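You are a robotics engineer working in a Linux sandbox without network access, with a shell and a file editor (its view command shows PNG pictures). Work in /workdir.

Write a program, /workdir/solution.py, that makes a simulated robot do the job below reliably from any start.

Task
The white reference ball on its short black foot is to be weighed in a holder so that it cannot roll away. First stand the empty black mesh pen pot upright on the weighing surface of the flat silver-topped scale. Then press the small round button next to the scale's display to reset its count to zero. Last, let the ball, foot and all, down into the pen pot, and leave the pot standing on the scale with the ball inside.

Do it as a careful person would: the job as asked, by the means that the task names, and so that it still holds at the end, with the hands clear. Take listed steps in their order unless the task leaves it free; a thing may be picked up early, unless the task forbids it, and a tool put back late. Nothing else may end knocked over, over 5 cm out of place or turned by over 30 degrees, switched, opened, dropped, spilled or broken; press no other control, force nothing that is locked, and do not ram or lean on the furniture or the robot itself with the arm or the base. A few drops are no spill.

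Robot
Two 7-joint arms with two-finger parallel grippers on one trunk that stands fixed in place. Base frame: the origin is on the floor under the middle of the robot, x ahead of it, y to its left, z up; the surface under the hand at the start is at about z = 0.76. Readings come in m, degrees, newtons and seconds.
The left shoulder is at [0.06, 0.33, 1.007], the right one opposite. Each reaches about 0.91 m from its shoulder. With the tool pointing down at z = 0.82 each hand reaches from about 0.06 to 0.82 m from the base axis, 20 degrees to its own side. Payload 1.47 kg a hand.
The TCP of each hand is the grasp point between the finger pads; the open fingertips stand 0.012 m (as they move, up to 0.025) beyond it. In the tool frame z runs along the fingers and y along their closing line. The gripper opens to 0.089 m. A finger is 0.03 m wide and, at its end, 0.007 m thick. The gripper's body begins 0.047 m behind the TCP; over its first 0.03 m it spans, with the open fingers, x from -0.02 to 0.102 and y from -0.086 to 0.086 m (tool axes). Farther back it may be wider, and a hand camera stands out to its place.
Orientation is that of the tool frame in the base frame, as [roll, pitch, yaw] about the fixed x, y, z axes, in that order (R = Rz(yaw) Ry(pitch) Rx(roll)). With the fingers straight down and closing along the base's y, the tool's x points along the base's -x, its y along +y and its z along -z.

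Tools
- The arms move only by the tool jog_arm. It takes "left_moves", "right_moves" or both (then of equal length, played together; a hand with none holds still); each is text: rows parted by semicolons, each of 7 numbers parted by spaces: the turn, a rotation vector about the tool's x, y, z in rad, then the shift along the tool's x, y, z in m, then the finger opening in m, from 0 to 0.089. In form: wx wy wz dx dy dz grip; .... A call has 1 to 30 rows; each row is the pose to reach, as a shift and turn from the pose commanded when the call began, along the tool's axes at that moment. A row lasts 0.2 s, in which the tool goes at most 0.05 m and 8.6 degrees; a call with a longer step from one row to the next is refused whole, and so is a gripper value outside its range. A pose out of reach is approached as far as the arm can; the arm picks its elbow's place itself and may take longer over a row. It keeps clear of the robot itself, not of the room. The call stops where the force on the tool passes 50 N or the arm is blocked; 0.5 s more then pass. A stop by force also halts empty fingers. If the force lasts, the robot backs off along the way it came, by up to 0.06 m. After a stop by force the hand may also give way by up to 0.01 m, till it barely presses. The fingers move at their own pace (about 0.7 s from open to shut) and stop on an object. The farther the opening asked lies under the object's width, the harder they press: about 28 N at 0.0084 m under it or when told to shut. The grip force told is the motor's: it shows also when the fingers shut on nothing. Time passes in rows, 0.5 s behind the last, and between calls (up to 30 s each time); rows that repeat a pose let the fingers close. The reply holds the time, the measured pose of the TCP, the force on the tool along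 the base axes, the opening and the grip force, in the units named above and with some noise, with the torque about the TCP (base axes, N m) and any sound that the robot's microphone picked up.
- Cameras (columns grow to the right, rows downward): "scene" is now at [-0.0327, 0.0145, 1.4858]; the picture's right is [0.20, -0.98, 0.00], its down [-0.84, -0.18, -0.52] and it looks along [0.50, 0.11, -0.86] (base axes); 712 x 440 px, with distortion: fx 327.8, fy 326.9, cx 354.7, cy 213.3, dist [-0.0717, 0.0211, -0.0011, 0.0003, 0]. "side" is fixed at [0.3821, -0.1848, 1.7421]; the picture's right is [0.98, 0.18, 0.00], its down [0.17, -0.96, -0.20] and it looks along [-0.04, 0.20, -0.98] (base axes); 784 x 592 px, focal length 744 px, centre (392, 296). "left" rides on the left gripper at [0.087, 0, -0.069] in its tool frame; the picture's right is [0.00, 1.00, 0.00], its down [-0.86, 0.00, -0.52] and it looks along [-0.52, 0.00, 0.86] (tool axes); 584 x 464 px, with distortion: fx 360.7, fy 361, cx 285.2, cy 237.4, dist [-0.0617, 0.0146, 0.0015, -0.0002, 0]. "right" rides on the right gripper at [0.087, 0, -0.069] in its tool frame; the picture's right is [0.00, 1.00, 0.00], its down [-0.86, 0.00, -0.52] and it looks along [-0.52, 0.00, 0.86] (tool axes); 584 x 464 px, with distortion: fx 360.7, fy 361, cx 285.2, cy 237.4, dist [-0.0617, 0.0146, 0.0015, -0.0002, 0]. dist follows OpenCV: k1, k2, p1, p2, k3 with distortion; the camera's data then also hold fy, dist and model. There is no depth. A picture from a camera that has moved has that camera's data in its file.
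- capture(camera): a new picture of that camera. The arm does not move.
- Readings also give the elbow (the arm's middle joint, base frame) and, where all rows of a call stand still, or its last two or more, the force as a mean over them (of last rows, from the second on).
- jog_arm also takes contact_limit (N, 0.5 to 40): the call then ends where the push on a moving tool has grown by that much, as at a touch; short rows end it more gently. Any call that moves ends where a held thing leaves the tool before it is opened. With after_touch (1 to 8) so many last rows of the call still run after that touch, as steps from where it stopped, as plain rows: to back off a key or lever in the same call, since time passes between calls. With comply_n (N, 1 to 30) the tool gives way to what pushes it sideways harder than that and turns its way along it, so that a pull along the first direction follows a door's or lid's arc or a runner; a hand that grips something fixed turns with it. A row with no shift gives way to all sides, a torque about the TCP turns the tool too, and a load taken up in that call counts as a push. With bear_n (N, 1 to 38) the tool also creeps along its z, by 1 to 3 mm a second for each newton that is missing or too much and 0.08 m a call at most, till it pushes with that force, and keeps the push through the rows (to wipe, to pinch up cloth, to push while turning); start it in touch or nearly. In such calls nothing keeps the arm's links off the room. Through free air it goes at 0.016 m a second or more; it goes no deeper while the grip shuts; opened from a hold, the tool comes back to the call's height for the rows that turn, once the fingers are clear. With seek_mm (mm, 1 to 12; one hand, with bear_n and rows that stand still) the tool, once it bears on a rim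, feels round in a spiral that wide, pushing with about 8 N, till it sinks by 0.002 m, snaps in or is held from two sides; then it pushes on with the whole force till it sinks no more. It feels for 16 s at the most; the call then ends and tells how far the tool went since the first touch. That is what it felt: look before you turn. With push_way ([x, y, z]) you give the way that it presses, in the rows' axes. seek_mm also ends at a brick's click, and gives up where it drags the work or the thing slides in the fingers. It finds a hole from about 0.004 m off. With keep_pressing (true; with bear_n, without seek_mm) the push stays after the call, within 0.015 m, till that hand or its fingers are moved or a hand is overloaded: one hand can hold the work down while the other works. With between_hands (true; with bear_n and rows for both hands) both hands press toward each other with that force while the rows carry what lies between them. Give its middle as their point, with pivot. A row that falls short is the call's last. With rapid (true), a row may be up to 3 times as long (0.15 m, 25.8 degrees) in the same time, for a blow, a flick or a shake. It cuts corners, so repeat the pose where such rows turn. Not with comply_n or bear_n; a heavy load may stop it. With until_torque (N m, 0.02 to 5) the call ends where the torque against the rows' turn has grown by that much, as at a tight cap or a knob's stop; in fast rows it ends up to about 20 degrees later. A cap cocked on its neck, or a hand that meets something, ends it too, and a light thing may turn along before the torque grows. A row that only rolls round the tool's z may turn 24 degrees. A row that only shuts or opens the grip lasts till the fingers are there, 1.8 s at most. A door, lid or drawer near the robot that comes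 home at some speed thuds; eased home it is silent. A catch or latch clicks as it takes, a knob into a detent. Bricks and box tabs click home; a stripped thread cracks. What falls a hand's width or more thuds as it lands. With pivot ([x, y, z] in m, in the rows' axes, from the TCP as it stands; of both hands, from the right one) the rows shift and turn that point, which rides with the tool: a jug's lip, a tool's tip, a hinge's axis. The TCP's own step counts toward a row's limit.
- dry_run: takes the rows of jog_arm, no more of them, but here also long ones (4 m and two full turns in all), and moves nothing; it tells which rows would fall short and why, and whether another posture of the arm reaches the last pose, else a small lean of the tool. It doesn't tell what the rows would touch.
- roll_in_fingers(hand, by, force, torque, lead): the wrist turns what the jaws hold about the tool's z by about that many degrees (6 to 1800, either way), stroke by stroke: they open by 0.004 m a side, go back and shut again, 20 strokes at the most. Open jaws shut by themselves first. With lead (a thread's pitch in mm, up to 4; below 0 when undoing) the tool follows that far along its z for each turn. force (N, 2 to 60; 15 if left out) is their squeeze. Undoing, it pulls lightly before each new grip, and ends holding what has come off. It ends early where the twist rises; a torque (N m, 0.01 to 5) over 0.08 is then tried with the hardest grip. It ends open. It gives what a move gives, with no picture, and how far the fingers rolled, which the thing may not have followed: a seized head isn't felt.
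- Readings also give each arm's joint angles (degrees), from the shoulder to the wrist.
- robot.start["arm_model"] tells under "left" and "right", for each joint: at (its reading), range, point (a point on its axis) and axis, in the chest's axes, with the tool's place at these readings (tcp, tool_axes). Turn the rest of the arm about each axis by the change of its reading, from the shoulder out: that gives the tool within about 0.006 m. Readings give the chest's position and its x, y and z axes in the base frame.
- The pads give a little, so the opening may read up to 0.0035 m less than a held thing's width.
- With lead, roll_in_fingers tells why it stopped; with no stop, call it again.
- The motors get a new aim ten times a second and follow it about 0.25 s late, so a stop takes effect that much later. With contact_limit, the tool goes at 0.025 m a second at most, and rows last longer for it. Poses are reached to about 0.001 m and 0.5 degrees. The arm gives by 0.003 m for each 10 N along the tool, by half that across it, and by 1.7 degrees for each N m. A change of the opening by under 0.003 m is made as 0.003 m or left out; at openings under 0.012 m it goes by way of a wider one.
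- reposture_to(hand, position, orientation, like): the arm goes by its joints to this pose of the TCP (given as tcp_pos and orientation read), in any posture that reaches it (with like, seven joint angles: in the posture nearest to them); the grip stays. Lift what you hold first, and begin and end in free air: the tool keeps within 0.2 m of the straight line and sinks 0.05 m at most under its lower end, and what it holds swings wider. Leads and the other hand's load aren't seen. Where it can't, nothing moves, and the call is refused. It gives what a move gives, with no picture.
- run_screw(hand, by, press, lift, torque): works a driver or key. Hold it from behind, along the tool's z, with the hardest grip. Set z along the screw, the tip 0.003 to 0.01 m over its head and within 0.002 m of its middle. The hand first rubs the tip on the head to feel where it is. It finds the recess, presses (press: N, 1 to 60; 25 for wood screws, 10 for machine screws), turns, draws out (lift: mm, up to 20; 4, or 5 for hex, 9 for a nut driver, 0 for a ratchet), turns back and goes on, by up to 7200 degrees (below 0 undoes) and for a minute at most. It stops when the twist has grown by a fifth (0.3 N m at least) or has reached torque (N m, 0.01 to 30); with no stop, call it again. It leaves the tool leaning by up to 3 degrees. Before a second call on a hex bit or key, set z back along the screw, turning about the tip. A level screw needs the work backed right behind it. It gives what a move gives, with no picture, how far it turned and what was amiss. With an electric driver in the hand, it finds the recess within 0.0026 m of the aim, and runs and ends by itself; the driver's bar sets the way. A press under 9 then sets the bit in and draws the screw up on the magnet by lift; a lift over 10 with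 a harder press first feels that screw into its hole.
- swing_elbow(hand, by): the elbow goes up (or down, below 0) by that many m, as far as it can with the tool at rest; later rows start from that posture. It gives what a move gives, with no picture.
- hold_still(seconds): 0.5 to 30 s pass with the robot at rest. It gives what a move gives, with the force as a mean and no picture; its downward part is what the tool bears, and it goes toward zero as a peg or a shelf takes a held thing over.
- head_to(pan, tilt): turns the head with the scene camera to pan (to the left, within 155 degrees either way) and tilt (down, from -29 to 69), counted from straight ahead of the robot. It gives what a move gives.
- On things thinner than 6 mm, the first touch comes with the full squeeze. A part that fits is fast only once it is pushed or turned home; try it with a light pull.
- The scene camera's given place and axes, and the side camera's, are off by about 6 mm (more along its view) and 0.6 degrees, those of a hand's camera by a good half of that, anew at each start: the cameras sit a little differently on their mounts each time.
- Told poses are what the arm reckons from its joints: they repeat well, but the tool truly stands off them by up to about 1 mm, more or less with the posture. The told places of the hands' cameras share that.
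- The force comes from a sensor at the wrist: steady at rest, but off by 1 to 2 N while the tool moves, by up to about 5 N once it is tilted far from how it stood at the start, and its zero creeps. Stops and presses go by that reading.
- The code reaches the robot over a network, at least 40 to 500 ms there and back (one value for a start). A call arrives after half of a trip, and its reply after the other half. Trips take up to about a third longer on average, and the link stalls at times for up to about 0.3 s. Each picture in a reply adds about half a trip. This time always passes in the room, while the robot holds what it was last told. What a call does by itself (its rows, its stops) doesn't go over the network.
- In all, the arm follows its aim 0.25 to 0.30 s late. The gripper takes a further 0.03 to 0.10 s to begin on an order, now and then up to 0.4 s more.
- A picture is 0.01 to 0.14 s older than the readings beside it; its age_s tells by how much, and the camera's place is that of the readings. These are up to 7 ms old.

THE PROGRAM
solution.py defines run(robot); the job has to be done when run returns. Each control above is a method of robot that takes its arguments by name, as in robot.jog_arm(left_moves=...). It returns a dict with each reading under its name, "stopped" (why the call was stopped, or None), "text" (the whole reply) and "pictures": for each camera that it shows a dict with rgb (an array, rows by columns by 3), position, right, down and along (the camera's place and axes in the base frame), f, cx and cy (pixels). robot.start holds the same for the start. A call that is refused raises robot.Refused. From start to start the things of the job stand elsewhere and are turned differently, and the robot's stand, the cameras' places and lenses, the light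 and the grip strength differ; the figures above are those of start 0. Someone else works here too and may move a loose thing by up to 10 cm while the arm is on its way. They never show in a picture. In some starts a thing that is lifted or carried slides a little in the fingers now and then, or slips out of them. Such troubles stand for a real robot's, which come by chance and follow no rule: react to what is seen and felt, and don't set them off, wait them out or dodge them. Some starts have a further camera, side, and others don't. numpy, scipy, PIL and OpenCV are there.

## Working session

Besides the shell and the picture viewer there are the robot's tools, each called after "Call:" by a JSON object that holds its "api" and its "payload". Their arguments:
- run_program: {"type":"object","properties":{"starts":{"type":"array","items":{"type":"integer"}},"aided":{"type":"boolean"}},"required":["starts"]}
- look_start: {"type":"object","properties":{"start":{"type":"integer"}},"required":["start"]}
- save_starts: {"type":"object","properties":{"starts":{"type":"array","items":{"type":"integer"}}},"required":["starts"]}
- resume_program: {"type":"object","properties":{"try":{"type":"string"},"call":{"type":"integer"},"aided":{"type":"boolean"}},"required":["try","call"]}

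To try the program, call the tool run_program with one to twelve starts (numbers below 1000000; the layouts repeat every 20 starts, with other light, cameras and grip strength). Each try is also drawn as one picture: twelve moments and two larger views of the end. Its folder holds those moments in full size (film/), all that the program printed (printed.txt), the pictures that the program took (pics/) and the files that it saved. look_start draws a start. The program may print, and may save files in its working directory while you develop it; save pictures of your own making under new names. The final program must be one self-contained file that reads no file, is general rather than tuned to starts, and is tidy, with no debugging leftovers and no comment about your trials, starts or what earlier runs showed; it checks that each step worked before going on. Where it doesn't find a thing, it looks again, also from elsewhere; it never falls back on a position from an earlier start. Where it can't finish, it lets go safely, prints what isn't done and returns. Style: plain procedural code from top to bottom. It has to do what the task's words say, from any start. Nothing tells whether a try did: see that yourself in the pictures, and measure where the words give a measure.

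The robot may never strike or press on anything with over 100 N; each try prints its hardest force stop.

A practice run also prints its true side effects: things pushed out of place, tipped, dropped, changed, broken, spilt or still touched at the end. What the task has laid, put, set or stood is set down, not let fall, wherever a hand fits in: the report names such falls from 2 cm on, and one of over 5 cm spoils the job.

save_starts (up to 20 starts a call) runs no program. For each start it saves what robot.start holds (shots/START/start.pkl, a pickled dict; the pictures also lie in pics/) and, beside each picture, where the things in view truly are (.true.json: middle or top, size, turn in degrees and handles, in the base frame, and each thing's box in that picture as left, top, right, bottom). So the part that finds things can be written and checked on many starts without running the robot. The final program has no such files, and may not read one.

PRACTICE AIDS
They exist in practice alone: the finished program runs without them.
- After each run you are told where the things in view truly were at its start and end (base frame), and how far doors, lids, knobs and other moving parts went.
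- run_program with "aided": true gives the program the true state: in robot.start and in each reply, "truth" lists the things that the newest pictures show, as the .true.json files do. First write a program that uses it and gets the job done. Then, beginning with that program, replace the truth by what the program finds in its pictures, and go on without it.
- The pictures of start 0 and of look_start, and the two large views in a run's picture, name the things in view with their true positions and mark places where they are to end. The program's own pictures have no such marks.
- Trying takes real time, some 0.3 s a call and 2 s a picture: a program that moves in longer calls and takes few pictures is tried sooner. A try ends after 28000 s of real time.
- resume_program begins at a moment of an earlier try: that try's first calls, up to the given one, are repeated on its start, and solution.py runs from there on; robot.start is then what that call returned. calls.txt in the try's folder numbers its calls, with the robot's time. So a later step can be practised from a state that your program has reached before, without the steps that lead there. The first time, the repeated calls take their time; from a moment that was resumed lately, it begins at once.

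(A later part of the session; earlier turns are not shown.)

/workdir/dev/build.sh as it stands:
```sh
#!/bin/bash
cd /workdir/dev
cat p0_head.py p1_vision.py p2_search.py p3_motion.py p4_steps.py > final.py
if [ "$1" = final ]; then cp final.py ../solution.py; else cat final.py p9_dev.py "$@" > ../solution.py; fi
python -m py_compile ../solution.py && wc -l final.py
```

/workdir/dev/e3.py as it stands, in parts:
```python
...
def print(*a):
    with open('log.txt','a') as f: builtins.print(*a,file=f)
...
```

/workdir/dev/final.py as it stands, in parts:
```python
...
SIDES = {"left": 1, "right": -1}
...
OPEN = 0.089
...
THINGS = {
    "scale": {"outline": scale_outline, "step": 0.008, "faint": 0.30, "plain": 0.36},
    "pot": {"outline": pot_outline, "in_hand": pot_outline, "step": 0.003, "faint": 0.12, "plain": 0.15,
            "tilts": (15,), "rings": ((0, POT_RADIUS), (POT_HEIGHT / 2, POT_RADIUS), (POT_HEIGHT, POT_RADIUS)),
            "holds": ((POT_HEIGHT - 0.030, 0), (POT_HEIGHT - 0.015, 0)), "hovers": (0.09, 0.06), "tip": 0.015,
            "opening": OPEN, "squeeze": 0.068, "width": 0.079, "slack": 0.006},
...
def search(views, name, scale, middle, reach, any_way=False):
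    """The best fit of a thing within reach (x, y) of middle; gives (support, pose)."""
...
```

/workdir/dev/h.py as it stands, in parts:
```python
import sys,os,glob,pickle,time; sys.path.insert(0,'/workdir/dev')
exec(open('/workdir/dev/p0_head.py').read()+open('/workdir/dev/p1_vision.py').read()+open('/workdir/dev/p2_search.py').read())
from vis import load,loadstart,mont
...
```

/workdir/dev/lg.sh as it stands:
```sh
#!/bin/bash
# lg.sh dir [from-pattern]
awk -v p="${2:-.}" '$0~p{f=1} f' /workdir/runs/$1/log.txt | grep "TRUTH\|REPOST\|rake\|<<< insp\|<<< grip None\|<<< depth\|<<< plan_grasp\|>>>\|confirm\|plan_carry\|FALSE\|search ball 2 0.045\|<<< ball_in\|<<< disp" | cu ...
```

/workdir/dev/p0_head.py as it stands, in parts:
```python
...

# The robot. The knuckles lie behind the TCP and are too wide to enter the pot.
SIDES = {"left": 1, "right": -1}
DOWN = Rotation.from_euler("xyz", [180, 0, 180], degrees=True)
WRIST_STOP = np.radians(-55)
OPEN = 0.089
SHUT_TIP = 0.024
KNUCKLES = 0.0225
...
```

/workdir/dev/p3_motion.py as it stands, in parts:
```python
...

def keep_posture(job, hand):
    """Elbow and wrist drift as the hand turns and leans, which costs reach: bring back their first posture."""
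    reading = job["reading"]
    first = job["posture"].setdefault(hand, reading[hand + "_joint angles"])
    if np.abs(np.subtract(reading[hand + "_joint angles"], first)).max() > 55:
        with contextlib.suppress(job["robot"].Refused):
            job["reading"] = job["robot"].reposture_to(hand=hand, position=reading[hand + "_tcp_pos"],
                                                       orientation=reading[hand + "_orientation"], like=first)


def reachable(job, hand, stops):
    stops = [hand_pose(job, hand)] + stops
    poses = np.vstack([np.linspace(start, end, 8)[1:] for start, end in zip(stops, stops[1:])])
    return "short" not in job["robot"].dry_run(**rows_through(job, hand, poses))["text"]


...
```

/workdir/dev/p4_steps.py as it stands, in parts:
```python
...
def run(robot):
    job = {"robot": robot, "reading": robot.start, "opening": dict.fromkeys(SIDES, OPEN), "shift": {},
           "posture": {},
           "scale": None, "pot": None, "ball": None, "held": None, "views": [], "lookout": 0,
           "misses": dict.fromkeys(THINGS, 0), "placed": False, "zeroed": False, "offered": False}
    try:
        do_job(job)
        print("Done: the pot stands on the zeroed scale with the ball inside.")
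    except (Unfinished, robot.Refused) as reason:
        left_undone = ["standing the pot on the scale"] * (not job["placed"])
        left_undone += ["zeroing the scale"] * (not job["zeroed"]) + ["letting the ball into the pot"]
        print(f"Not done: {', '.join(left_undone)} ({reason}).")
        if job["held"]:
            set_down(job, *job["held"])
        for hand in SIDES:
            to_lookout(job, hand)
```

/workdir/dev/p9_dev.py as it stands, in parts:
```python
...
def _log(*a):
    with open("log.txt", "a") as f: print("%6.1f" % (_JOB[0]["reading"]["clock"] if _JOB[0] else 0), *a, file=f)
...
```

```bash
cd /workdir; for s in 33 34 36 38; do echo == $s; ./dev/lg.sh 017_start$s DROPPED 175 | grep -v "inspect True\|>>> lower\|depth_in"; done
```

```text
== 33
 123.5 >>> set_down
 133.9    TRUTH reference sphere [0.552, 0.081, 0.775] tilt 92
 160.4   search ball 2 0.045 True fit 0.39 [ 0.5561  0.0952  0.7755  0.3673  0.9297 -0.0274] err [-1.5  0.3  0.9] tilt 92/92 1.7s
 171.8 move l [0.5564 0.0781 0.8044] [-8.  0. -0.] miss [ 0.3 30.  -0.1] lim 2 F [-0.2, 1.7, 0.0] w 0.0495 j [  11   27   15  111    2   39 -157] FALSE stopped in row 7 (left 
 171.8 <<< grip None
 176.0    TRUTH reference sphere [0.542, 0.065, 0.775] tilt 92
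 202.9   search ball 2 0.045 True fit 0.32 [ 0.5401  0.0779  0.7769 -0.0584  0.9714  0.2301] err [-1.1 -1.7 -1.5] tilt 77/92 2.4s
 202.9 <<< inspect False
 202.9 <<< grip None
 273.4   search ball 2 0.045 True fit 0.35 [ 0.5412  0.0775  0.7751 -0.0414  0.9609  0.2738] err [-0.2 -1.9 -4. ] tilt 74/92 2.6s
 273.4 <<< plan_grasp [ 0.5411  0.0786  0.7906 -0.0716 -0.0031  4.7555]
 288.7   confirm ball fit 0.31 moved [-1.6  2.3] err [-1.8  0.3 -4. ] tilt 74/92
 290.7   confirm ball fit 0.30 moved [ 0.1 -0.1] err [-1.7  0.2 -4. ] tilt 74/92
 296.0    TRUTH reference sphere [0.539, 0.065, 0.775] tilt 92
 296.0 plan_carry [array([  0.539,   0.081,   0.84 ,  -4.115,   0.192, 272.886]), array([  0.589,   0.111,   0.84 , -69.918,  -3.494,  93.157])]
 306.8 >>> set_down
 310.0 move l [0.5898 0.1111 0.8132] [-70.  -3.  93.] miss [ 0.3  0.  33.2] lim 3 F [0.9, -0.1, 0.2] w 0.0291 j [  13   40  -14  108   88   78 -145] FALSE stopped in row 12 (l
 320.1    TRUTH reference sphere [0.591, 0.111, 0.789] tilt 0
 335.0 <<< plan_grasp [ 0.5892  0.1101  0.82    0.     -0.      0.    ]
 340.0   confirm ball fit 0.53 moved [ 1. -0.] err [-0.8 -0.9  0.5] tilt 0/0
 342.0   confirm ball fit 0.54 moved [-0.1  0.1] err [-1.  -0.8  0.5] tilt 0/0
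 347.8    TRUTH reference sphere [0.591, 0.11, 0.79] tilt 1
 347.8 plan_carry [array([ 0.59 ,  0.11 ,  0.851, -0.5  , -0.099, -0.1  ]), array([ 0.589,  0.097,  0.851, -0.5  , -0.099, -0.1  ])]
 351.1    TRUTH reference sphere [0.59, 0.097, 0.819] tilt 1
 355.8    TRUTH reference sphere [0.591, -0.051, 0.924] tilt 0
 355.8   confirm pot fit 0.21 moved [ 0.1 -1.4] err [-0.8 -1.1  0. ] tilt 0/0
 362.2 move l [ 0.5896 -0.0529  0.8535] [-1.  0. -0.] miss [ 0.4  0.2 10. ] lim 2 F [0.1, 0.2, 0.1] w 0.0291 j [  34   42    2   75   -1   62 -144] FALSE stopped in row 8 (lef
 370.6    TRUTH reference sphere [0.59, -0.053, 0.811] tilt 0
 388.4 <<< ball_in_pot True
== 34
 122.0 >>> set_down
 136.8 REPOSTURE left [95.1, -53.2, -42.7, 120.4, -33.7, 101.6, -121.3] [31.9, -31.0, -8.6, 123.4, -4.2, 87.0, -155.1] None
 136.8    TRUTH reference sphere [0.538, 0.151, 0.775] tilt 92
 162.3   search ball 2 0.045 True fit 0.53 [ 0.5235  0.1511  0.7716 -0.9979 -0.0604 -0.0229] err [ 0.5  1.  -3.1] tilt 91/92 2.1s
 174.1 move l [0.5236 0.1034 0.8047] [-9.  0.  0.] miss [0.1 3.3 0.2] lim 2 F [-0.6, -0.2, -1.0] w 0.05 j [  31   20   -7  121   17   37 -170] FALSE stopped in row 14 (left ha
 174.1 <<< grip None
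 178.0    TRUTH pen pot [0.54, -0.004, 0.827] tilt 0
 178.0    TRUTH reference sphere [0.542, 0.121, 0.775] tilt 92
 195.4   search ball 2 0.045 True fit 0.50 [ 0.5323  0.1107  0.7719 -0.6534 -0.7566 -0.0252] err [ 0.1  1.  -2.7] tilt 91/92 1.8s
 195.4 <<< plan_grasp None
 207.3 <<< rake_ball None
 207.3 <<< grip None
 212.9    TRUTH reference sphere [0.552, 0.161, 0.775] tilt 91
 255.1   search ball 2 0.045 True fit 0.54 [ 0.5368  0.1573  0.774  -0.9535 -0.3008 -0.0207] err [-0.9  0.8 -0.7] tilt 91/91 2.2s
 255.1 <<< plan_grasp [ 0.5314  0.1556  0.79    0.1113 -0.3526  0.3056]
 262.7   confirm ball fit 0.47 moved [-1.8 -1.2] err [-2.8 -0.4  0.9] tilt 91/91
 264.3   confirm ball fit 0.43 moved [-0.1 -0.3] err [-2.9 -0.7  0.9] tilt 91/91
 269.9 plan_carry [array([  0.53 ,   0.155,   0.839,   6.402, -20.21 ,  17.319]), array([  0.541,   0.162,   0.839, -68.323,  15.163,  77.298])]
 276.9 >>> set_down
 279.9 move l [0.5418 0.1613 0.8117] [-68.  15.  77.] miss [ 0.3 -0.2 31.7] lim 3 F [-0.7, -2.7, -1.0] w 0.0292 j [  -4   41   -1  105   65   84 -148] FALSE stopped in row 11 
 290.9    TRUTH reference sphere [0.54, 0.146, 0.789] tilt 0
 306.0 <<< plan_grasp [ 0.537   0.1468  0.82    0.     -0.      0.    ]
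 310.3   confirm ball fit 0.47 moved [ 0.7 -0.5] err [-2.2  0.3  0.5] tilt 0/0
 311.9   confirm ball fit 0.46 moved [-0.5 -0.2] err [-2.7  0.1  0.5] tilt 0/0
 317.1 plan_carry [array([ 0.536,  0.146,  0.85 , -0.201,  0.3  ,  0.101]), array([ 0.539,  0.148,  0.85 , -0.201,  0.3  ,  0.101])]
 320.2    TRUTH reference sphere [0.542, 0.147, 0.82] tilt 0
 324.0    TRUTH reference sphere [0.539, -0.009, 0.922] tilt 0
 324.0   confirm pot fit 0.29 moved [1.6 4.8] err [-1.7  0.4  0. ] tilt 0/0
 329.4 move l [ 0.539  -0.003   0.8529] [-0.  0.  0.] miss [0.7 0.6 9.4] lim 2 F [-0.7, -0.2, -1.5] w 0.0296 j [  17   30   20   97  -12   55 -138] FALSE stopped in row 8 (lef
 336.7    TRUTH reference sphere [0.542, -0.003, 0.811] tilt 0
 352.6 <<< ball_in_pot True
== 36
 174.2 >>> set_down
 190.8 REPOSTURE left [104.3, -60.0, -44.0, 119.1, -38.8, 107.3, -115.4] [39.6, -31.3, -14.0, 122.9, -6.8, 87.7, -152.5] None
 190.8    TRUTH pen pot [0.59, -0.054, 0.827] tilt 0
 190.8    TRUTH reference sphere [0.567, 0.129, 0.775] tilt 91
 215.9   search ball 2 0.045 True fit 0.44 [ 0.5608  0.1155  0.7733 -0.3729 -0.9276 -0.0232] err [-0.6  0.4 -1.4] tilt 91/91 1.6s
 224.9 move l [0.5619 0.1189 0.807 ] [-9. -0.  0.] miss [1.1 0.4 2.5] lim 3 F [-0.1, 0.0, 0.2] w 0.0505 j [  34   25  -15  113   22   41 -175] FALSE stopped in row 4 (left han
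 226.8 move l [0.5615 0.1042 0.8071] [-9.  0.  0.] miss [ 0.7 50.3  2.6] lim 2 F [0.1, -0.4, -0.3] w 0.0505 j [  35   26  -14  112   22   41 -174] FALSE stopped in row 6 (left
 226.8 <<< grip None
 230.6    TRUTH reference sphere [0.567, 0.123, 0.775] tilt 91
 252.3   search ball 2 0.045 True fit 0.43 [ 0.5625  0.109   0.7715 -0.2949 -0.9553 -0.0224] err [-0.   0.4 -3.1] tilt 91/91 3.4s
 252.3 <<< plan_grasp [ 0.5624  0.1087  0.791   0.0214 -0.0066  4.4129]
 267.6   confirm ball fit 0.41 moved [-0.4  0.7] err [-0.5  1.1  0.8] tilt 91/91
 269.1   confirm ball fit 0.40 moved [ 0.1 -0.1] err [-0.4  1.   0.8] tilt 91/91
 274.2 plan_carry [array([  0.562,   0.109,   0.821,   1.081,  -0.228, 252.901]), array([  0.582,   0.104,   0.821,   0.343,  -1.05 , 192.901])]
 278.7 >>> set_down
 282.0 move l [0.582  0.1038 0.7908] [  0.  -1. 193.] miss [ 0.3 -0.3 10.8] lim 3 F [-0.1, 0.0, 0.1] w 0.0297 j [ 51  35 -30 104  23  46  22] FALSE stopped in row 13 (left han
 295.4    TRUTH reference sphere [0.597, 0.106, 0.775] tilt 91
 320.1   search ball 2 0.045 True fit 0.50 [ 0.5821  0.1037  0.7736 -0.9803 -0.1958 -0.0248] err [-0.2  0.7 -1. ] tilt 91/91 1.8s
 320.1 <<< plan_grasp [ 0.5766  0.1026  0.7898  0.0732 -0.3666  0.1971]
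 326.4   confirm ball fit 0.46 moved [-0.4 -0.6] err [-0.6  0.1  0.8] tilt 91/91
 328.1   confirm ball fit 0.45 moved [-0.   1.1] err [-0.6  1.1  0.8] tilt 91/91
 333.1 plan_carry [array([  0.576,   0.103,   0.84 ,   4.342, -21.262,  11.038]), array([  0.585,   0.118,   0.84 , -69.568,   4.626,  85.957])]
 335.3 move l [0.5759 0.1032 0.8412] [  4. -21.  11.] miss [0.3 0.3 0.8] lim None F [-0.7, -0.6, 0.3] w 0.0267 j [  74   27  -48  122   14   23 -149] FALSE stopped in row 3 (l
 335.3 >>> set_down
 341.6    TRUTH reference sphere [0.578, 0.095, 0.775] tilt 92
 376.2   search ball 2 0.045 True fit 0.52 [ 0.564   0.091   0.7723 -0.941  -0.3376 -0.0241] err [ 0.1  1.1 -2.4] tilt 91/92 1.8s
 376.2 <<< plan_grasp [ 0.5587  0.0891  0.7899  0.126  -0.3513  0.3445]
 383.7   confirm ball fit 0.50 moved [-2.6 -0.8] err [-2.5  0.3  0.8] tilt 91/92
 385.3   confirm ball fit 0.50 moved [ 0.1 -0.3] err [-2.5 -0.   0.8] tilt 91/92
 390.6 plan_carry [array([  0.555,   0.088,   0.841,   7.187, -20.264,  19.781]), array([  0.587,   0.117,   0.841, -68.781,  12.354,  79.849])]
 397.3 >>> set_down
 400.1 move l [0.5877 0.117  0.8178] [-69.  12.  80.] miss [ 0.2 -1.  37.8] lim 3 F [3.5, -1.6, -2.4] w 0.0292 j [ 125  -88 -106  101  -14   51  -95] FALSE stopped in row 10 (
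 411.2 REPOSTURE left [94.7, -52.8, -42.6, 120.4, -33.6, 101.4, -121.8] [39.5, -31.6, -13.9, 123.1, -7.2, 87.7, -151.8] None
 411.2    TRUTH reference sphere [0.585, 0.097, 0.789] tilt 0
 423.6 <<< plan_grasp [ 0.5833  0.0976  0.82    0.     -0.      0.    ]
 428.3   confirm ball fit 0.51 moved [0.9 0.1] err [-0.8  0.7  0.5] tilt 0/0
 429.8   confirm ball fit 0.46 moved [ 0.  -0.4] err [-0.8  0.3  0.5] tilt 0/0
 434.9 plan_carry [array([ 0.584,  0.098,  0.85 ,  0.2  ,  0.4  , -0.001]), array([ 0.584,  0.104,  0.85 ,  0.2  ,  0.4  , -0.001])]
 437.6    TRUTH reference sphere [0.585, 0.104, 0.82] tilt 0
 441.7    TRUTH reference sphere [0.587, -0.052, 0.924] tilt 1
 441.7   confirm pot fit 0.22 moved [ 3.2 -1.3] err [-1.4  0.7  0. ] tilt 0/0
 447.0 move l [ 0.5887 -0.0535  0.8534] [ 0.  0. -0.] miss [ 0.1 -0.2  9.9] lim 2 F [0.0, -0.6, 0.1] w 0.0297 j [  43   43  -11   74    8   64 -148] FALSE stopped in row 8 (le
 456.4    TRUTH reference sphere [0.59, -0.05, 0.811] tilt 0
 471.6 <<< ball_in_pot True
== 38
 136.6 >>> set_down
 145.6    TRUTH reference sphere [0.545, 0.169, 0.789] tilt 0
 156.9 <<< plan_grasp [ 0.5444  0.1684  0.82    0.     -0.      0.    ]
 160.2   confirm ball fit 0.59 moved [-0.2  0.8] err [-0.9  0.2  0.5] tilt 0/0
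 161.4   confirm ball fit 0.57 moved [-0.4 -0.2] err [-1.2 -0.   0.5] tilt 0/0
 165.6 plan_carry [array([ 0.544,  0.169,  0.85 , -0.201,  0.199,  0.2  ]), array([ 0.588,  0.198,  0.85 , -0.201,  0.199,  0.2  ])]
 168.2    TRUTH reference sphere [0.591, 0.197, 0.82] tilt 0
 171.3    TRUTH reference sphere [0.592, 0.045, 0.923] tilt 0
 171.3   confirm pot fit 0.22 moved [-3.1  2.1] err [-1.5 -0.8  0. ] tilt 0/0
 176.0 move l [0.5869 0.0477 0.8532] [-0.  0.  0.] miss [0.4 0.5 9.7] lim 2 F [-0.8, 0.2, 1.0] w 0.0293 j [  30   31   -3   94    2   55 -153] FALSE stopped in row 8 (left han
 182.9    TRUTH reference sphere [0.592, 0.046, 0.811] tilt 0
 196.0 <<< ball_in_pot True
```

```bash
cd /workdir/dev; python - <<'E'
def sub(f,a,b):
    s=open(f).read(); assert s.count(a)==1,(f,a,s.count(a)); open(f,'w').write(s.replace(a,b))
s=open('p4_steps.py').read()
i=s.index('    job = {"robot"'); j=s.index('    try:\n        do_job')
s=s[:i]+'''    job = {"robot": robot, "reading": robot.start, "opening": dict.fromkeys(SIDES, OPEN), "held": None,
           "shift": {}, "posture": {}, "views": [], "lookout": 0, "misses": dict.fromkeys(THINGS, 0),
           "scale": None, "pot": None, "ball": None, "placed": False, "zeroed": False, "offered": False}
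'''+s[j:]
open('p4_steps.py','w').write(s)
E
cat >> p9_dev.py <<'E'
_do = do_job
def do_job(job):
    try: _do(job)
    finally: _log("END", [l for l in job["reading"]["text"].split("\n") if "so far" in l])
E
./build.sh
```

```text
884 final.py
```

Call:
{"api": "run_program", "payload": {"starts": [39,40,41,42,43,44,45,46,47,48,49,50], "aided": true}}

```text
start 39: the program ran to its end; ended at 118 s after 82 calls; force stops 0; side effects: none; picture: runs/018_start39/film.png
truly, at the start (base frame, m): pen pot middle [0.488, -0.272, 0.809], turned -115.0 degrees; bench scale pan top [0.538, 0.05, 0.778], turned -90.0 degrees; bench scale tare button middle [0.434, -0.005, 0.779], slid to -0.0 (shut 0.0, open 0.002); reference sphere middle [0.603, 0.174, 0.789], turned 27.0 degrees; bench scale middle [0.52, 0.05, 0.769], turned -90.0 degrees
truly, at the end (base frame, m): pen pot middle [0.539, 0.052, 0.827], turned -115.0 degrees; bench scale pan top [0.538, 0.05, 0.778], turned -90.0 degrees; bench scale tare button middle [0.434, -0.005, 0.779], slid to -0.0 (shut 0.0, open 0.002); reference sphere middle [0.539, 0.05, 0.811], turned 28.0 degrees; bench scale middle [0.52, 0.05, 0.769], turned -90.0 degrees
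truly, parts that move: bench scale tare button slides from 0 (shut) to 2 (open) mm: -0 at the start, -0 to 1.6 on the way, -0 at the end; scan button slides from 0 (shut) to 3 (open) mm: -0 at the start, -0 to -0 on the way, -0 at the end
Done: the pot stands on the zeroed scale with the ball inside.

start 40: the program ran to its end; ended at 152 s after 82 calls; force stops 0; side effects: none; picture: runs/018_start40/film.png
truly, at the start (base frame, m): pen pot middle [0.507, -0.192, 0.809], turned -132.0 degrees; bench scale pan top [0.538, 0.0, 0.778], turned -90.0 degrees; bench scale tare button middle [0.434, -0.055, 0.779], slid to -0.0 (shut 0.0, open 0.002); reference sphere middle [0.382, 0.131, 0.789], turned -138.0 degrees; bench scale middle [0.52, 0.0, 0.769], turned -90.0 degrees
truly, at the end (base frame, m): pen pot middle [0.54, 0.002, 0.827], turned -132.0 degrees; bench scale pan top [0.538, 0.0, 0.778], turned -90.0 degrees; bench scale tare button middle [0.434, -0.055, 0.779], slid to -0.0 (shut 0.0, open 0.002); reference sphere middle [0.542, 0.002, 0.811], turned -139.0 degrees; bench scale middle [0.52, 0.0, 0.769], turned -90.0 degrees
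truly, parts that move: bench scale tare button slides from 0 (shut) to 2 (open) mm: -0 at the start, -0 to 1.5 on the way, -0 at the end; scan button slides from 0 (shut) to 3 (open) mm: -0 at the start, -0 to -0 on the way, -0 at the end
Done: the pot stands on the zeroed scale with the ball inside.

start 41: the program ran to its end; ended at 151 s after 82 calls; force stops 0; side effects: none; picture: runs/018_start41/film.png
truly, at the start (base frame, m): pen pot middle [0.493, -0.311, 0.809], turned 174.0 degrees; bench scale pan top [0.488, -0.05, 0.778], turned -90.0 degrees; bench scale tare button middle [0.384, -0.105, 0.779], slid to -0.0 (shut 0.0, open 0.002); reference sphere middle [0.462, 0.14, 0.789], turned -124.0 degrees; bench scale middle [0.47, -0.05, 0.769], turned -90.0 degrees; broken bronze impeller middle [0.645, -0.28, 0.774], turned -90.0 degrees
truly, at the end (base frame, m): pen pot middle [0.493, -0.05, 0.827], turned 174.0 degrees; bench scale pan top [0.488, -0.05, 0.778], turned -90.0 degrees; bench scale tare button middle [0.384, -0.105, 0.779], slid to -0.0 (shut 0.0, open 0.002); reference sphere middle [0.495, -0.053, 0.811], turned -124.0 degrees; bench scale middle [0.47, -0.05, 0.769], turned -90.0 degrees; cast bracket middle [0.65, -0.175, 0.785], turned -70.0 degrees; broken bronze impeller middle [0.645, -0.28, 0.774], turned -90.0 degrees
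truly, parts that move: bench scale tare button slides from 0 (shut) to 2 (open) mm: -0 at the start, -0 to 1.5 on the way, -0 at the end; scan button slides from 0 (shut) to 3 (open) mm: -0 at the start, -0 to -0 on the way, -0 at the end
Done: the pot stands on the zeroed scale with the ball inside.

start 42: the program ran to its end; ended at 134 s after 83 calls; force stops 0; side effects: none; picture: runs/018_start42/film.png
truly, at the start (base frame, m): pen pot middle [0.404, -0.27, 0.809], turned -164.0 degrees; bench scale pan top [0.538, -0.05, 0.778], turned -90.0 degrees; bench scale tare button middle [0.434, -0.105, 0.779], slid to -0.0 (shut 0.0, open 0.002); reference sphere middle [0.608, 0.363, 0.789], turned 156.0 degrees; bench scale middle [0.52, -0.05, 0.769], turned -90.0 degrees; broken bronze impeller middle [0.695, -0.28, 0.774], turned -90.0 degrees; cast bracket middle [0.7, -0.175, 0.785], turned -70.0 degrees
truly, at the end (base frame, m): pen pot middle [0.54, -0.055, 0.827], turned -164.0 degrees; bench scale pan top [0.538, -0.05, 0.778], turned -90.0 degrees; bench scale tare button middle [0.434, -0.105, 0.779], slid to -0.0 (shut 0.0, open 0.002); reference sphere middle [0.54, -0.054, 0.811], turned 155.0 degrees; bench scale middle [0.52, -0.05, 0.769], turned -90.0 degrees
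truly, parts that move: bench scale tare button slides from 0 (shut) to 2 (open) mm: -0 at the start, -0 to 1.5 on the way, -0 at the end; scan button slides from 0 (shut) to 3 (open) mm: -0 at the start, -0 to -0 on the way, -0 at the end
Done: the pot stands on the zeroed scale with the ball inside.

start 43: the program ran to its end; ended at 139 s after 83 calls; force stops 0; side effects: none; picture: runs/018_start43/film.png
truly, at the start (base frame, m): pen pot middle [0.404, -0.389, 0.809], turned 132.0 degrees; bench scale pan top [0.538, -0.05, 0.778], turned -90.0 degrees; bench scale tare button middle [0.434, -0.105, 0.779], slid to -0.0 (shut 0.0, open 0.002); reference sphere middle [0.553, 0.321, 0.789], turned 37.0 degrees; bench scale middle [0.52, -0.05, 0.769], turned -90.0 degrees
truly, at the end (base frame, m): pen pot middle [0.539, -0.047, 0.827], turned 133.0 degrees; bench scale pan top [0.538, -0.05, 0.778], turned -90.0 degrees; bench scale tare button middle [0.434, -0.105, 0.779], slid to -0.0 (shut 0.0, open 0.002); reference sphere middle [0.537, -0.048, 0.811], turned 37.0 degrees; bench scale middle [0.52, -0.05, 0.769], turned -90.0 degrees
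truly, parts that move: bench scale tare button slides from 0 (shut) to 2 (open) mm: -0 at the start, -0 to 1.6 on the way, -0 at the end; scan button slides from 0 (shut) to 3 (open) mm: -0 at the start, -0 to -0 on the way, -0 at the end
Done: the pot stands on the zeroed scale with the ball inside.

start 44: the program ran to its end; ended at 122 s after 82 calls; force stops 0; side effects: none; picture: runs/018_start44/film.png
truly, at the start (base frame, m): pen pot middle [0.417, -0.345, 0.809], turned 142.0 degrees; bench scale pan top [0.538, 0.0, 0.778], turned -90.0 degrees; bench scale tare button middle [0.434, -0.055, 0.779], slid to -0.0 (shut 0.0, open 0.002); reference sphere middle [0.403, 0.232, 0.789], turned -166.0 degrees; bench scale middle [0.52, 0.0, 0.769], turned -90.0 degrees
truly, at the end (base frame, m): pen pot middle [0.538, -0.003, 0.827], turned 141.0 degrees; bench scale pan top [0.538, 0.0, 0.778], turned -90.0 degrees; bench scale tare button middle [0.434, -0.055, 0.779], slid to -0.0 (shut 0.0, open 0.002); reference sphere middle [0.537, -0.004, 0.811], turned -168.0 degrees; bench scale middle [0.52, 0.0, 0.769], turned -90.0 degrees
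truly, parts that move: bench scale tare button slides from 0 (shut) to 2 (open) mm: -0 at the start, -0 to 1.5 on the way, -0 at the end; scan button slides from 0 (shut) to 3 (open) mm: -0 at the start, -0 to -0 on the way, -0 at the end
Done: the pot stands on the zeroed scale with the ball inside.

start 45: the program ran to its end; ended at 131 s after 81 calls; force stops 0; side effects: none; picture: runs/018_start45/film.png
truly, at the start (base frame, m): pen pot middle [0.461, -0.227, 0.809], turned -150.0 degrees; bench scale pan top [0.488, 0.05, 0.778], turned -90.0 degrees; bench scale tare button middle [0.384, -0.005, 0.779], slid to -0.0 (shut 0.0, open 0.002); reference sphere middle [0.336, 0.274, 0.789], turned 15.0 degrees; bench scale middle [0.47, 0.05, 0.769], turned -90.0 degrees
truly, at the end (base frame, m): pen pot middle [0.487, 0.049, 0.827], turned -150.0 degrees; bench scale pan top [0.488, 0.05, 0.778], turned -90.0 degrees; bench scale tare button middle [0.384, -0.005, 0.779], slid to -0.0 (shut 0.0, open 0.002); reference sphere middle [0.496, 0.052, 0.811], turned -16.0 degrees; bench scale middle [0.47, 0.05, 0.769], turned -90.0 degrees; broken bronze impeller middle [0.645, -0.18, 0.774], turned -90.0 degrees; nylon gear middle [0.65, -0.28, 0.773], turned -90.0 degrees
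truly, parts that move: bench scale tare button slides from 0 (shut) to 2 (open) mm: -0 at the start, -0 to 1.6 on the way, -0 at the end; scan button slides from 0 (shut) to 3 (open) mm: -0 at the start, -0 to -0 on the way, -0 at the end
Done: the pot stands on the zeroed scale with the ball inside.

start 46: the program ran to its end; ended at 149 s after 83 calls; force stops 0; side effects: none; picture: runs/018_start46/film.png
truly, at the start (base frame, m): pen pot middle [0.353, -0.245, 0.809], turned -139.0 degrees; bench scale pan top [0.488, -0.05, 0.778], turned -90.0 degrees; bench scale tare button middle [0.384, -0.105, 0.779], slid to -0.0 (shut 0.0, open 0.002); reference sphere middle [0.454, 0.208, 0.789], turned -111.0 degrees; bench scale middle [0.47, -0.05, 0.769], turned -90.0 degrees
truly, at the end (base frame, m): pen pot middle [0.488, -0.049, 0.827], turned -139.0 degrees; bench scale pan top [0.488, -0.05, 0.778], turned -90.0 degrees; bench scale tare button middle [0.384, -0.105, 0.779], slid to -0.0 (shut 0.0, open 0.002); reference sphere middle [0.49, -0.052, 0.811], turned -111.0 degrees; bench scale middle [0.47, -0.05, 0.769], turned -90.0 degrees; cast bracket middle [0.65, -0.175, 0.785], turned -70.0 degrees; broken bronze impeller middle [0.645, -0.28, 0.774], turned -90.0 degrees
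truly, parts that move: bench scale tare button slides from 0 (shut) to 2 (open) mm: -0 at the start, -0 to 1.5 on the way, -0 at the end; scan button slides from 0 (shut) to 3 (open) mm: -0 at the start, -0 to -0 on the way, -0 at the end
Done: the pot stands on the zeroed scale with the ball inside.

start 47: the program ran to its end; ended at 131 s after 82 calls; force stops 0; side effects: none; picture: runs/018_start47/film.png
truly, at the start (base frame, m): pen pot middle [0.488, -0.149, 0.809], turned -144.0 degrees; bench scale pan top [0.588, 0.05, 0.778], turned -90.0 degrees; bench scale tare button middle [0.484, -0.005, 0.779], slid to -0.0 (shut 0.0, open 0.002); reference sphere middle [0.477, 0.276, 0.789], turned -114.0 degrees; bench scale middle [0.57, 0.05, 0.769], turned -90.0 degrees
truly, at the end (base frame, m): pen pot middle [0.59, 0.048, 0.827], turned -143.0 degrees; bench scale pan top [0.588, 0.05, 0.778], turned -90.0 degrees; bench scale tare button middle [0.484, -0.005, 0.779], slid to -0.0 (shut 0.0, open 0.002); reference sphere middle [0.588, 0.045, 0.811], turned -114.0 degrees; bench scale middle [0.57, 0.05, 0.769], turned -90.0 degrees
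truly, parts that move: bench scale tare button slides from 0 (shut) to 2 (open) mm: -0 at the start, -0 to 1.5 on the way, -0 at the end; scan button slides from 0 (shut) to 3 (open) mm: -0 at the start, -0 to -0 on the way, -0 at the end
Done: the pot stands on the zeroed scale with the ball inside.

start 48: the program ran to its end; ended at 132 s after 93 calls; force stops 0; side effects: none; picture: runs/018_start48/film.png
truly, at the start (base frame, m): pen pot middle [0.342, -0.381, 0.809], turned -133.0 degrees; bench scale pan top [0.488, -0.05, 0.778], turned -90.0 degrees; bench scale tare button middle [0.384, -0.105, 0.779], slid to -0.0 (shut 0.0, open 0.002); reference sphere middle [0.383, 0.102, 0.789], turned -61.0 degrees; bench scale middle [0.47, -0.05, 0.769], turned -90.0 degrees
truly, at the end (base frame, m): pen pot middle [0.483, -0.051, 0.827], turned -133.0 degrees; bench scale pan top [0.488, -0.05, 0.778], turned -90.0 degrees; bench scale tare button middle [0.384, -0.105, 0.779], slid to -0.0 (shut 0.0, open 0.002); reference sphere middle [0.483, -0.049, 0.811], turned -57.0 degrees; bench scale middle [0.47, -0.05, 0.769], turned -90.0 degrees; cast bracket middle [0.65, -0.175, 0.785], turned -70.0 degrees; broken bronze impeller middle [0.645, -0.28, 0.774], turned -90.0 degrees
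truly, parts that move: bench scale tare button slides from 0 (shut) to 2 (open) mm: -0 at the start, -0 to 1.6 on the way, -0 at the end; scan button slides from 0 (shut) to 3 (open) mm: -0 at the start, -0 to -0 on the way, -0 at the end
Done: the pot stands on the zeroed scale with the ball inside.

start 49: the program ran to its end; ended at 126 s after 81 calls; force stops 0; side effects: none; picture: runs/018_start49/film.png
truly, at the start (base frame, m): pen pot middle [0.463, -0.272, 0.809], turned -91.0 degrees; bench scale pan top [0.488, 0.0, 0.778], turned -90.0 degrees; bench scale tare button middle [0.384, -0.055, 0.779], slid to -0.0 (shut 0.0, open 0.002); reference sphere middle [0.322, 0.168, 0.789], turned -100.0 degrees; broken bronze impeller middle [0.645, -0.23, 0.774], turned -90.0 degrees; nylon gear middle [0.65, -0.33, 0.773], turned -90.0 degrees; cast bracket middle [0.65, -0.125, 0.785], turned -70.0 degrees; bench scale middle [0.47, 0.0, 0.769], turned -90.0 degrees
truly, at the end (base frame, m): pen pot middle [0.489, 0.003, 0.827], turned -91.0 degrees; bench scale pan top [0.488, 0.0, 0.778], turned -90.0 degrees; bench scale tare button middle [0.384, -0.055, 0.779], slid to -0.0 (shut 0.0, open 0.002); reference sphere middle [0.488, 0.002, 0.811], turned -102.0 degrees; bench scale middle [0.47, 0.0, 0.769], turned -90.0 degrees; broken bronze impeller middle [0.645, -0.23, 0.774], turned -90.0 degrees; cast bracket middle [0.65, -0.125, 0.785], turned -70.0 degrees
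truly, parts that move: bench scale tare button slides from 0 (shut) to 2 (open) mm: -0 at the start, -0 to 1.5 on the way, -0 at the end; scan button slides from 0 (shut) to 3 (open) mm: -0 at the start, -0 to -0 on the way, -0 at the end
Done: the pot stands on the zeroed scale with the ball inside.

start 50: the program ran to its end; ended at 126 s after 84 calls; force stops 0; side effects: none; picture: runs/018_start50/film.png
truly, at the start (base frame, m): pen pot middle [0.602, -0.247, 0.809], turned -23.0 degrees; bench scale pan top [0.588, 0.0, 0.778], turned -90.0 degrees; bench scale tare button middle [0.484, -0.055, 0.779], slid to -0.0 (shut 0.0, open 0.002); reference sphere middle [0.615, 0.245, 0.789], turned -101.0 degrees; bench scale middle [0.57, 0.0, 0.769], turned -90.0 degrees
truly, at the end (base frame, m): pen pot middle [0.588, 0.003, 0.827], turned -23.0 degrees; bench scale pan top [0.588, 0.0, 0.778], turned -90.0 degrees; bench scale tare button middle [0.484, -0.055, 0.779], slid to -0.0 (shut 0.0, open 0.002); reference sphere middle [0.587, -0.001, 0.811], turned -104.0 degrees; bench scale middle [0.57, 0.0, 0.769], turned -90.0 degrees
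truly, parts that move: bench scale tare button slides from 0 (shut) to 2 (open) mm: -0 at the start, -0 to 1.5 on the way, -0 at the end; scan button slides from 0 (shut) to 3 (open) mm: -0 at the start, -0 to -0 on the way, -0 at the end
Done: the pot stands on the zeroed scale with the ball inside.
```

```bash
cd /workdir; grep -h END runs/018_*/log.txt; awk '/>>> lower_ball/{f=1} f' runs/018_start45/log.txt | cut -c1-165 | tail -32; ./dev/lg.sh 018_start48 . 150 | head -30
```

```text
 117.8 END []
 152.0 END []
 150.6 END []
 133.5 END []
 138.8 END []
 122.1 END []
 131.0 END []
 148.6 END []
 131.1 END []
 132.4 END []
 125.5 END []
 125.5 END []
  97.9 look 21 depth_in_hand left
  97.9 <<< depth_in_hand -0.0004999999999999935
  99.8 move l [0.3347 0.2734 0.8494] [0. 0. 0.] miss [ 0.3  0.  -0.3] lim None F [0.2, -0.3, -1.6] w 0.0292 j [  35  -29  -26  163  -17   46 -156] 
 102.5 move l [0.4846 0.1987 0.8504] [-0.  0. -0.] miss [0.3 0.1 0.7] lim None F [0.2, -0.6, -1.6] w 0.0292 j [  44    6  -27  132    4   43 -166] 
 102.5    TRUTH reference sphere [0.486, 0.199, 0.82] tilt 0
 102.5 look 22 depth_in_hand left
 102.5 <<< depth_in_hand 0.0010000000000000078
 104.3 move l [0.4841 0.1993 0.9533] [-0.  0.  0.] miss [-0.5  0.6 -0.4] lim None F [0.1, -0.4, -1.6] w 0.0292 j [  44   -4  -26  124   -2   60 -161] 
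 106.0 move l [0.4851 0.0453 0.9541] [-0.  0.  0.] miss [ 0.7 -0.6  0.4] lim None F [0.0, -0.2, -2.0] w 0.0292 j [  50    9  -17  109    3   63 -148] 
 106.0    TRUTH reference sphere [0.487, 0.045, 0.924] tilt 0
 106.0 look 23 lower_ball left
 106.0   confirm pot fit 0.25 moved [1.7 3.2] err [-0.8  0.1  0. ] tilt 0/0
 107.5 move l [0.4861 0.0499 0.9537] [-0.  0.  0.] miss [-0.1  0.8  0. ] lim None F [0.1, -0.4, -1.5] w 0.0292 j [  49    9  -17  109    3   63 -149] 
 109.0 move l [0.4864 0.0487 0.8699] [-0. -0. -1.] miss [ 0.2 -0.4  0.4] lim None F [-0.3, -0.4, -1.4] w 0.0292 j [  48   14  -15  116    5   50 -151] 
 111.2 move l [0.4869 0.0485 0.8542] [-0. -0. -0.] miss [ 0.7 -0.6 10.7] lim 2 F [0.3, -0.9, -0.1] w 0.0292 j [  47   16  -15  117    6   47 -151] FALSE stopped in r
 112.2 move l [0.4866 0.0492 0.8566] [-0. -0. -0.] miss [-0.3  0.7 -0.6] lim None F [0.2, -0.3, -1.3] w 0.0292 j [  47   16  -15  117    5   48 -150] 
 113.7 fingers left 0.033 0.0333 0.1
 115.5 move l [0.4865 0.0494 0.954 ] [-0. -0. -0.] miss [-0.3  0.5  0.3] lim None F [0.1, -0.6, -0.4] w 0.0333 j [  47    8  -14  109    2   62 -148] 
 117.7 move l [0.3599 0.2189 1.1005] [-0. -0. -0.] miss [-0.1 -1.1  0.5] lim None F [-0.2, -0.5, -0.4] w 0.0888 j [  43  -32  -16  123   -8   88 -150] 
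 117.7    TRUTH reference sphere [0.496, 0.052, 0.811] tilt 0
 117.7 look 24 survey left
 117.7 look 25 survey right
 117.7   search scale 1 (0.24, 0.55) False fit 0.64 [ 0.4681  0.0493  0.778   1.     -0.0087  0.    ] err [-1.9 -0.7  0. ] tilt 90/0 2.9s
 117.7   search scale 1 (0.24, 0.55) False fit 0.59 [ 0.4691  0.0457  0.778   0.9999 -0.0109  0.    ] err [-0.9 -4.3 -0. ] tilt 90/0 1.3s
 117.7   search scale 2 0.008 False fit 0.55 [ 0.4683  0.048   0.778   1.     -0.0002  0.    ] err [-1.7 -2.  -0. ] tilt 90/0 0.2s
 117.7   search pot 1 (0.24, 0.55) False fit 0.21 [0.4839 0.0495 0.778  0.     0.     1.    ] err [-3.1  0.5  0. ] tilt 0/0 1.4s
 117.7   search pot 1 (0.24, 0.55) False fit 0.40 [0.4842 0.0457 0.778  0.     0.     1.    ] err [-2.8 -3.3  0. ] tilt 0/0 1.4s
 127.6 move l [0.5244 0.0468 0.9853] [ 0.  0. -0.] miss [ 0.2  1.1 -0.7] lim None F [0.1, -0.6, -0.3] w 0.0888 j [  46   14  -16   96    4   70 -152] 
 127.6 look 26 ball_in_pot left
 131.0 move l [0.3599 0.2187 1.0987] [-0. -0. -0.] miss [-0.1 -1.3 -1.3] lim None F [-0.4, -0.4, 0.0] w 0.0888 j [  44  -32  -17  123   -9   88 -150] 
 131.0 <<< ball_in_pot True
 131.0 END []
   6.3 >>> stand_pot
  19.0 <<< inspect True
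  19.0 <<< plan_grasp [ 0.3414 -0.381   0.828   0.     -0.      0.    ]
  22.4    TRUTH pen pot [0.387, -0.383, 0.809] tilt 0
  22.4   confirm pot fit -0.03 moved [12.4 -1.8] err [-33.2   0.2  -0. ] tilt 0/0
  22.4 <<< grip None
  25.5    TRUTH pen pot [0.405, -0.383, 0.809] tilt 0
  25.5 >>> stand_pot
  35.6 <<< inspect True
  35.6 <<< plan_grasp [ 0.4042 -0.3831  0.828   0.     -0.      0.    ]
  38.8   confirm pot fit 0.47 moved [1.  0.3] err [ 0.1  0.3 -0. ] tilt 0/0
  40.0   confirm pot fit 0.46 moved [0.4 0.3] err [ 0.6  0.6 -0. ] tilt 0/0
  45.3 <<< depth_in_hand 0.0020000000000000087
  49.3    TRUTH pen pot [0.485, -0.203, 0.839] tilt 0
  49.3 <<< depth_in_hand 0.002500000000000009
  49.3   confirm scale fit 0.49 moved [-2.5  2.5] err [-3.  0.  0.] tilt 90/0
  56.6    TRUTH pen pot [0.484, -0.051, 0.838] tilt 0
  56.6   confirm scale fit 0.42 moved [ 0.1 -3. ] err [-2.9 -3.   0. ] tilt 90/0
  56.6 >>> set_down
  58.7 move r [ 0.485  -0.0503  0.8465] [ 0. -1. -0.] miss [-0.3  0.2 66.5] lim 3 F [0.3, -0.5, 0.5] w 0.078 j [-79 -56  98 114  60  71 175] FALSE sto
  64.4    TRUTH pen pot [0.484, -0.05, 0.827] tilt 0
  64.4 >>> zero_scale
  73.8   confirm scale fit 0.46 moved [0.9 1. ] err [ 0.2 -1.4  0. ] tilt 90/0
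  77.9 move r [ 0.3836 -0.1057  0.8032] [ 0. -0.  0.] miss [ 0.1 -0.4  8.2] lim 8 F [-0.3, -0.3, 2.5] w 0.0 j [-59 -70  88 138  75  77 164] FALSE stop
  82.6   confirm scale fit 0.49 moved [-1.3  1.3] err [-1.1 -0.1  0. ] tilt 90/0
  82.6 <<< display_shows_zero True
  84.6 >>> lower_ball
  94.6 <<< inspect True
  94.6 <<< plan_grasp [ 0.3823  0.1013  0.82    0.     -0.      0.    ]
  98.5   confirm ball fit 0.48 moved [0.7 0.6] err [-0.  -0.1  0.5] tilt 0/0
```

```bash
cd /workdir; python - <<'E'
import glob,re,collections,numpy as np
D=collections.defaultdict(list)
for f in sorted(glob.glob('runs/01[5-8]_*/log.txt')):
    who=None; pend={}
    for l in open(f):
        if 'DROPPED' in l: break
        m=re.search(r'look \d+ (\w+) (\w+)',l)
        if m: who=m.group(1)
        m=re.search(r'confirm (\w+) fit (\S+) moved \[(.*?)\] err \[(.*?)\]',l)
        if m: D['confirm '+m.group(1)+' '+who].append((float(m.group(2)),np.hypot(*map(float,m.group(3).split())),np.hypot(*list(map(float,m.group(4).split()))[:2]),f[5:16]))
        m=re.search(r'search (\w+) (\d) (\(.*?\)|\S+) (\w+) fit (\S+) .* err \[(.*?)\]',l)
        if m:
            r=(float(m.group(5)),0,np.hypot(*list(map(float,m.group(6).split()))[:2]),f[5:16]); k='search %s %s %s'%(m.group(1),m.group(2),m.group(4))
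            if m.group(2)=='1':
                if k in pend: D[k].append(max(pend.pop(k),r))
                else: pend[k]=r
            else: D[k].append(r)
for k,a in sorted(D.items()):
    a.sort(); print('%-28s n%3d fit min %s med %.2f | moved max %s | err max %s'%(k,len(a),['%.2f'%x[0] for x in a[:3]],a[len(a)//2][0],['%.1f'%x for x in sorted(x[1] for x in a)[-3:]],['%.1f'%x for x in sorted(x[2] for x in a)[-3:]]))
E
```

```text
confirm ball grip            n 53 fit min ['0.00', '0.40', '0.45'] med 0.53 | moved max ['1.3', '1.4', '1.5'] | err max ['2.5', '2.5', '61.1']
confirm pot grip             n 63 fit min ['-0.05', '-0.03', '-0.02'] med 0.48 | moved max ['13.5', '14.7', '16.5'] | err max ['58.9', '81.1', '97.4']
confirm pot lower_ball       n 12 fit min ['0.18', '0.20', '0.21'] med 0.24 | moved max ['3.6', '3.8', '4.0'] | err max ['1.4', '1.4', '1.7']
confirm scale sees_zero      n 26 fit min ['0.39', '0.41', '0.41'] med 0.46 | moved max ['4.3', '5.1', '5.8'] | err max ['3.1', '3.3', '4.5']
confirm scale stand_pot      n 52 fit min ['0.41', '0.42', '0.44'] med 0.54 | moved max ['5.0', '5.3', '5.7'] | err max ['4.9', '5.9', '6.1']
confirm scale zero_scale     n 26 fit min ['0.39', '0.40', '0.40'] med 0.46 | moved max ['2.6', '3.2', '3.3'] | err max ['2.8', '3.5', '4.5']
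search ball 1 False          n 27 fit min ['0.43', '0.45', '0.46'] med 0.50 | moved max ['0.0', '0.0', '0.0'] | err max ['4.9', '5.0', '5.6']
search ball 2 False          n 27 fit min ['0.45', '0.45', '0.46'] med 0.48 | moved max ['0.0', '0.0', '0.0'] | err max ['2.5', '2.5', '2.6']
search pot 1 False           n 98 fit min ['0.22', '0.24', '0.26'] med 0.46 | moved max ['0.0', '0.0', '0.0'] | err max ['6.3', '6.5', '6.6']
search pot 2 False           n 33 fit min ['0.48', '0.48', '0.48'] med 0.55 | moved max ['0.0', '0.0', '0.0'] | err max ['2.5', '2.8', '2.8']
search scale 1 False         n 98 fit min ['0.50', '0.51', '0.52'] med 0.61 | moved max ['0.0', '0.0', '0.0'] | err max ['4.5', '4.9', '6.9']
search scale 2 False         n 98 fit min ['0.44', '0.44', '0.45'] med 0.51 | moved max ['0.0', '0.0', '0.0'] | err max ['4.2', '4.2', '4.4']
```

```bash
cd /workdir/dev; python - <<'E'
def sub(f,a,b):
    s=open(f).read(); assert s.count(a)==1,(f,a,s.count(a)); open(f,'w').write(s.replace(a,b))
s=open('p3_motion.py').read()
i=s.index('def keep_posture'); j=s.index('def reachable')
s=s[:i]+'''def keep_posture(job, hand):
    """Elbow and wrist drift as the hand turns and leans, which costs reach: bring them back if need be."""
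    reading, robot = job["reading"], job["robot"]
    if np.abs(np.subtract(reading[hand + "_joint angles"], POSTURE)).max() > 55:
        with contextlib.suppress(robot.Refused):
            job["reading"] = robot.reposture_to(hand=hand, position=reading[hand + "_tcp_pos"],
                                                orientation=reading[hand + "_orientation"], like=POSTURE)


'''+s[j:]
open('p3_motion.py','w').write(s)
sub('p0_head.py','WRIST_STOP = np.radians(-55)\n','POSTURE = [55, -35, -24, 123, -13, 89, -145]\nWRIST_STOP = np.radians(-55)\n')
sub('p0_head.py','# The robot. The knuckles lie behind the TCP and are too wide to enter the pot.','''# The robot. POSTURE is an arm's joint angles with the elbow high and the hand at a lookout.
# The knuckles lie KNUCKLES beyond the TCP... ''')
sub('p4_steps.py','"shift": {}, "posture": {}, ','"shift": {}, ')
E
grep -n KNUCKLES p*.py
```

```text
p0_head.py:32:# The knuckles lie KNUCKLES beyond the TCP... 
p0_head.py:39:KNUCKLES = 0.0225
p4_steps.py:236:        if follow(job, hand, [over_pot, at_height(over_pot, rim - KNUCKLES + 0.016)], 0.03):
p4_steps.py:237:            move(job, hand, at_height(over_pot, rim - KNUCKLES - 0.01), 0.003, limit=2)
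p4_steps.py:238:            if holds(job, hand, "ball") and hand_pose(job, hand)[2] < rim - KNUCKLES + 0.008:
```

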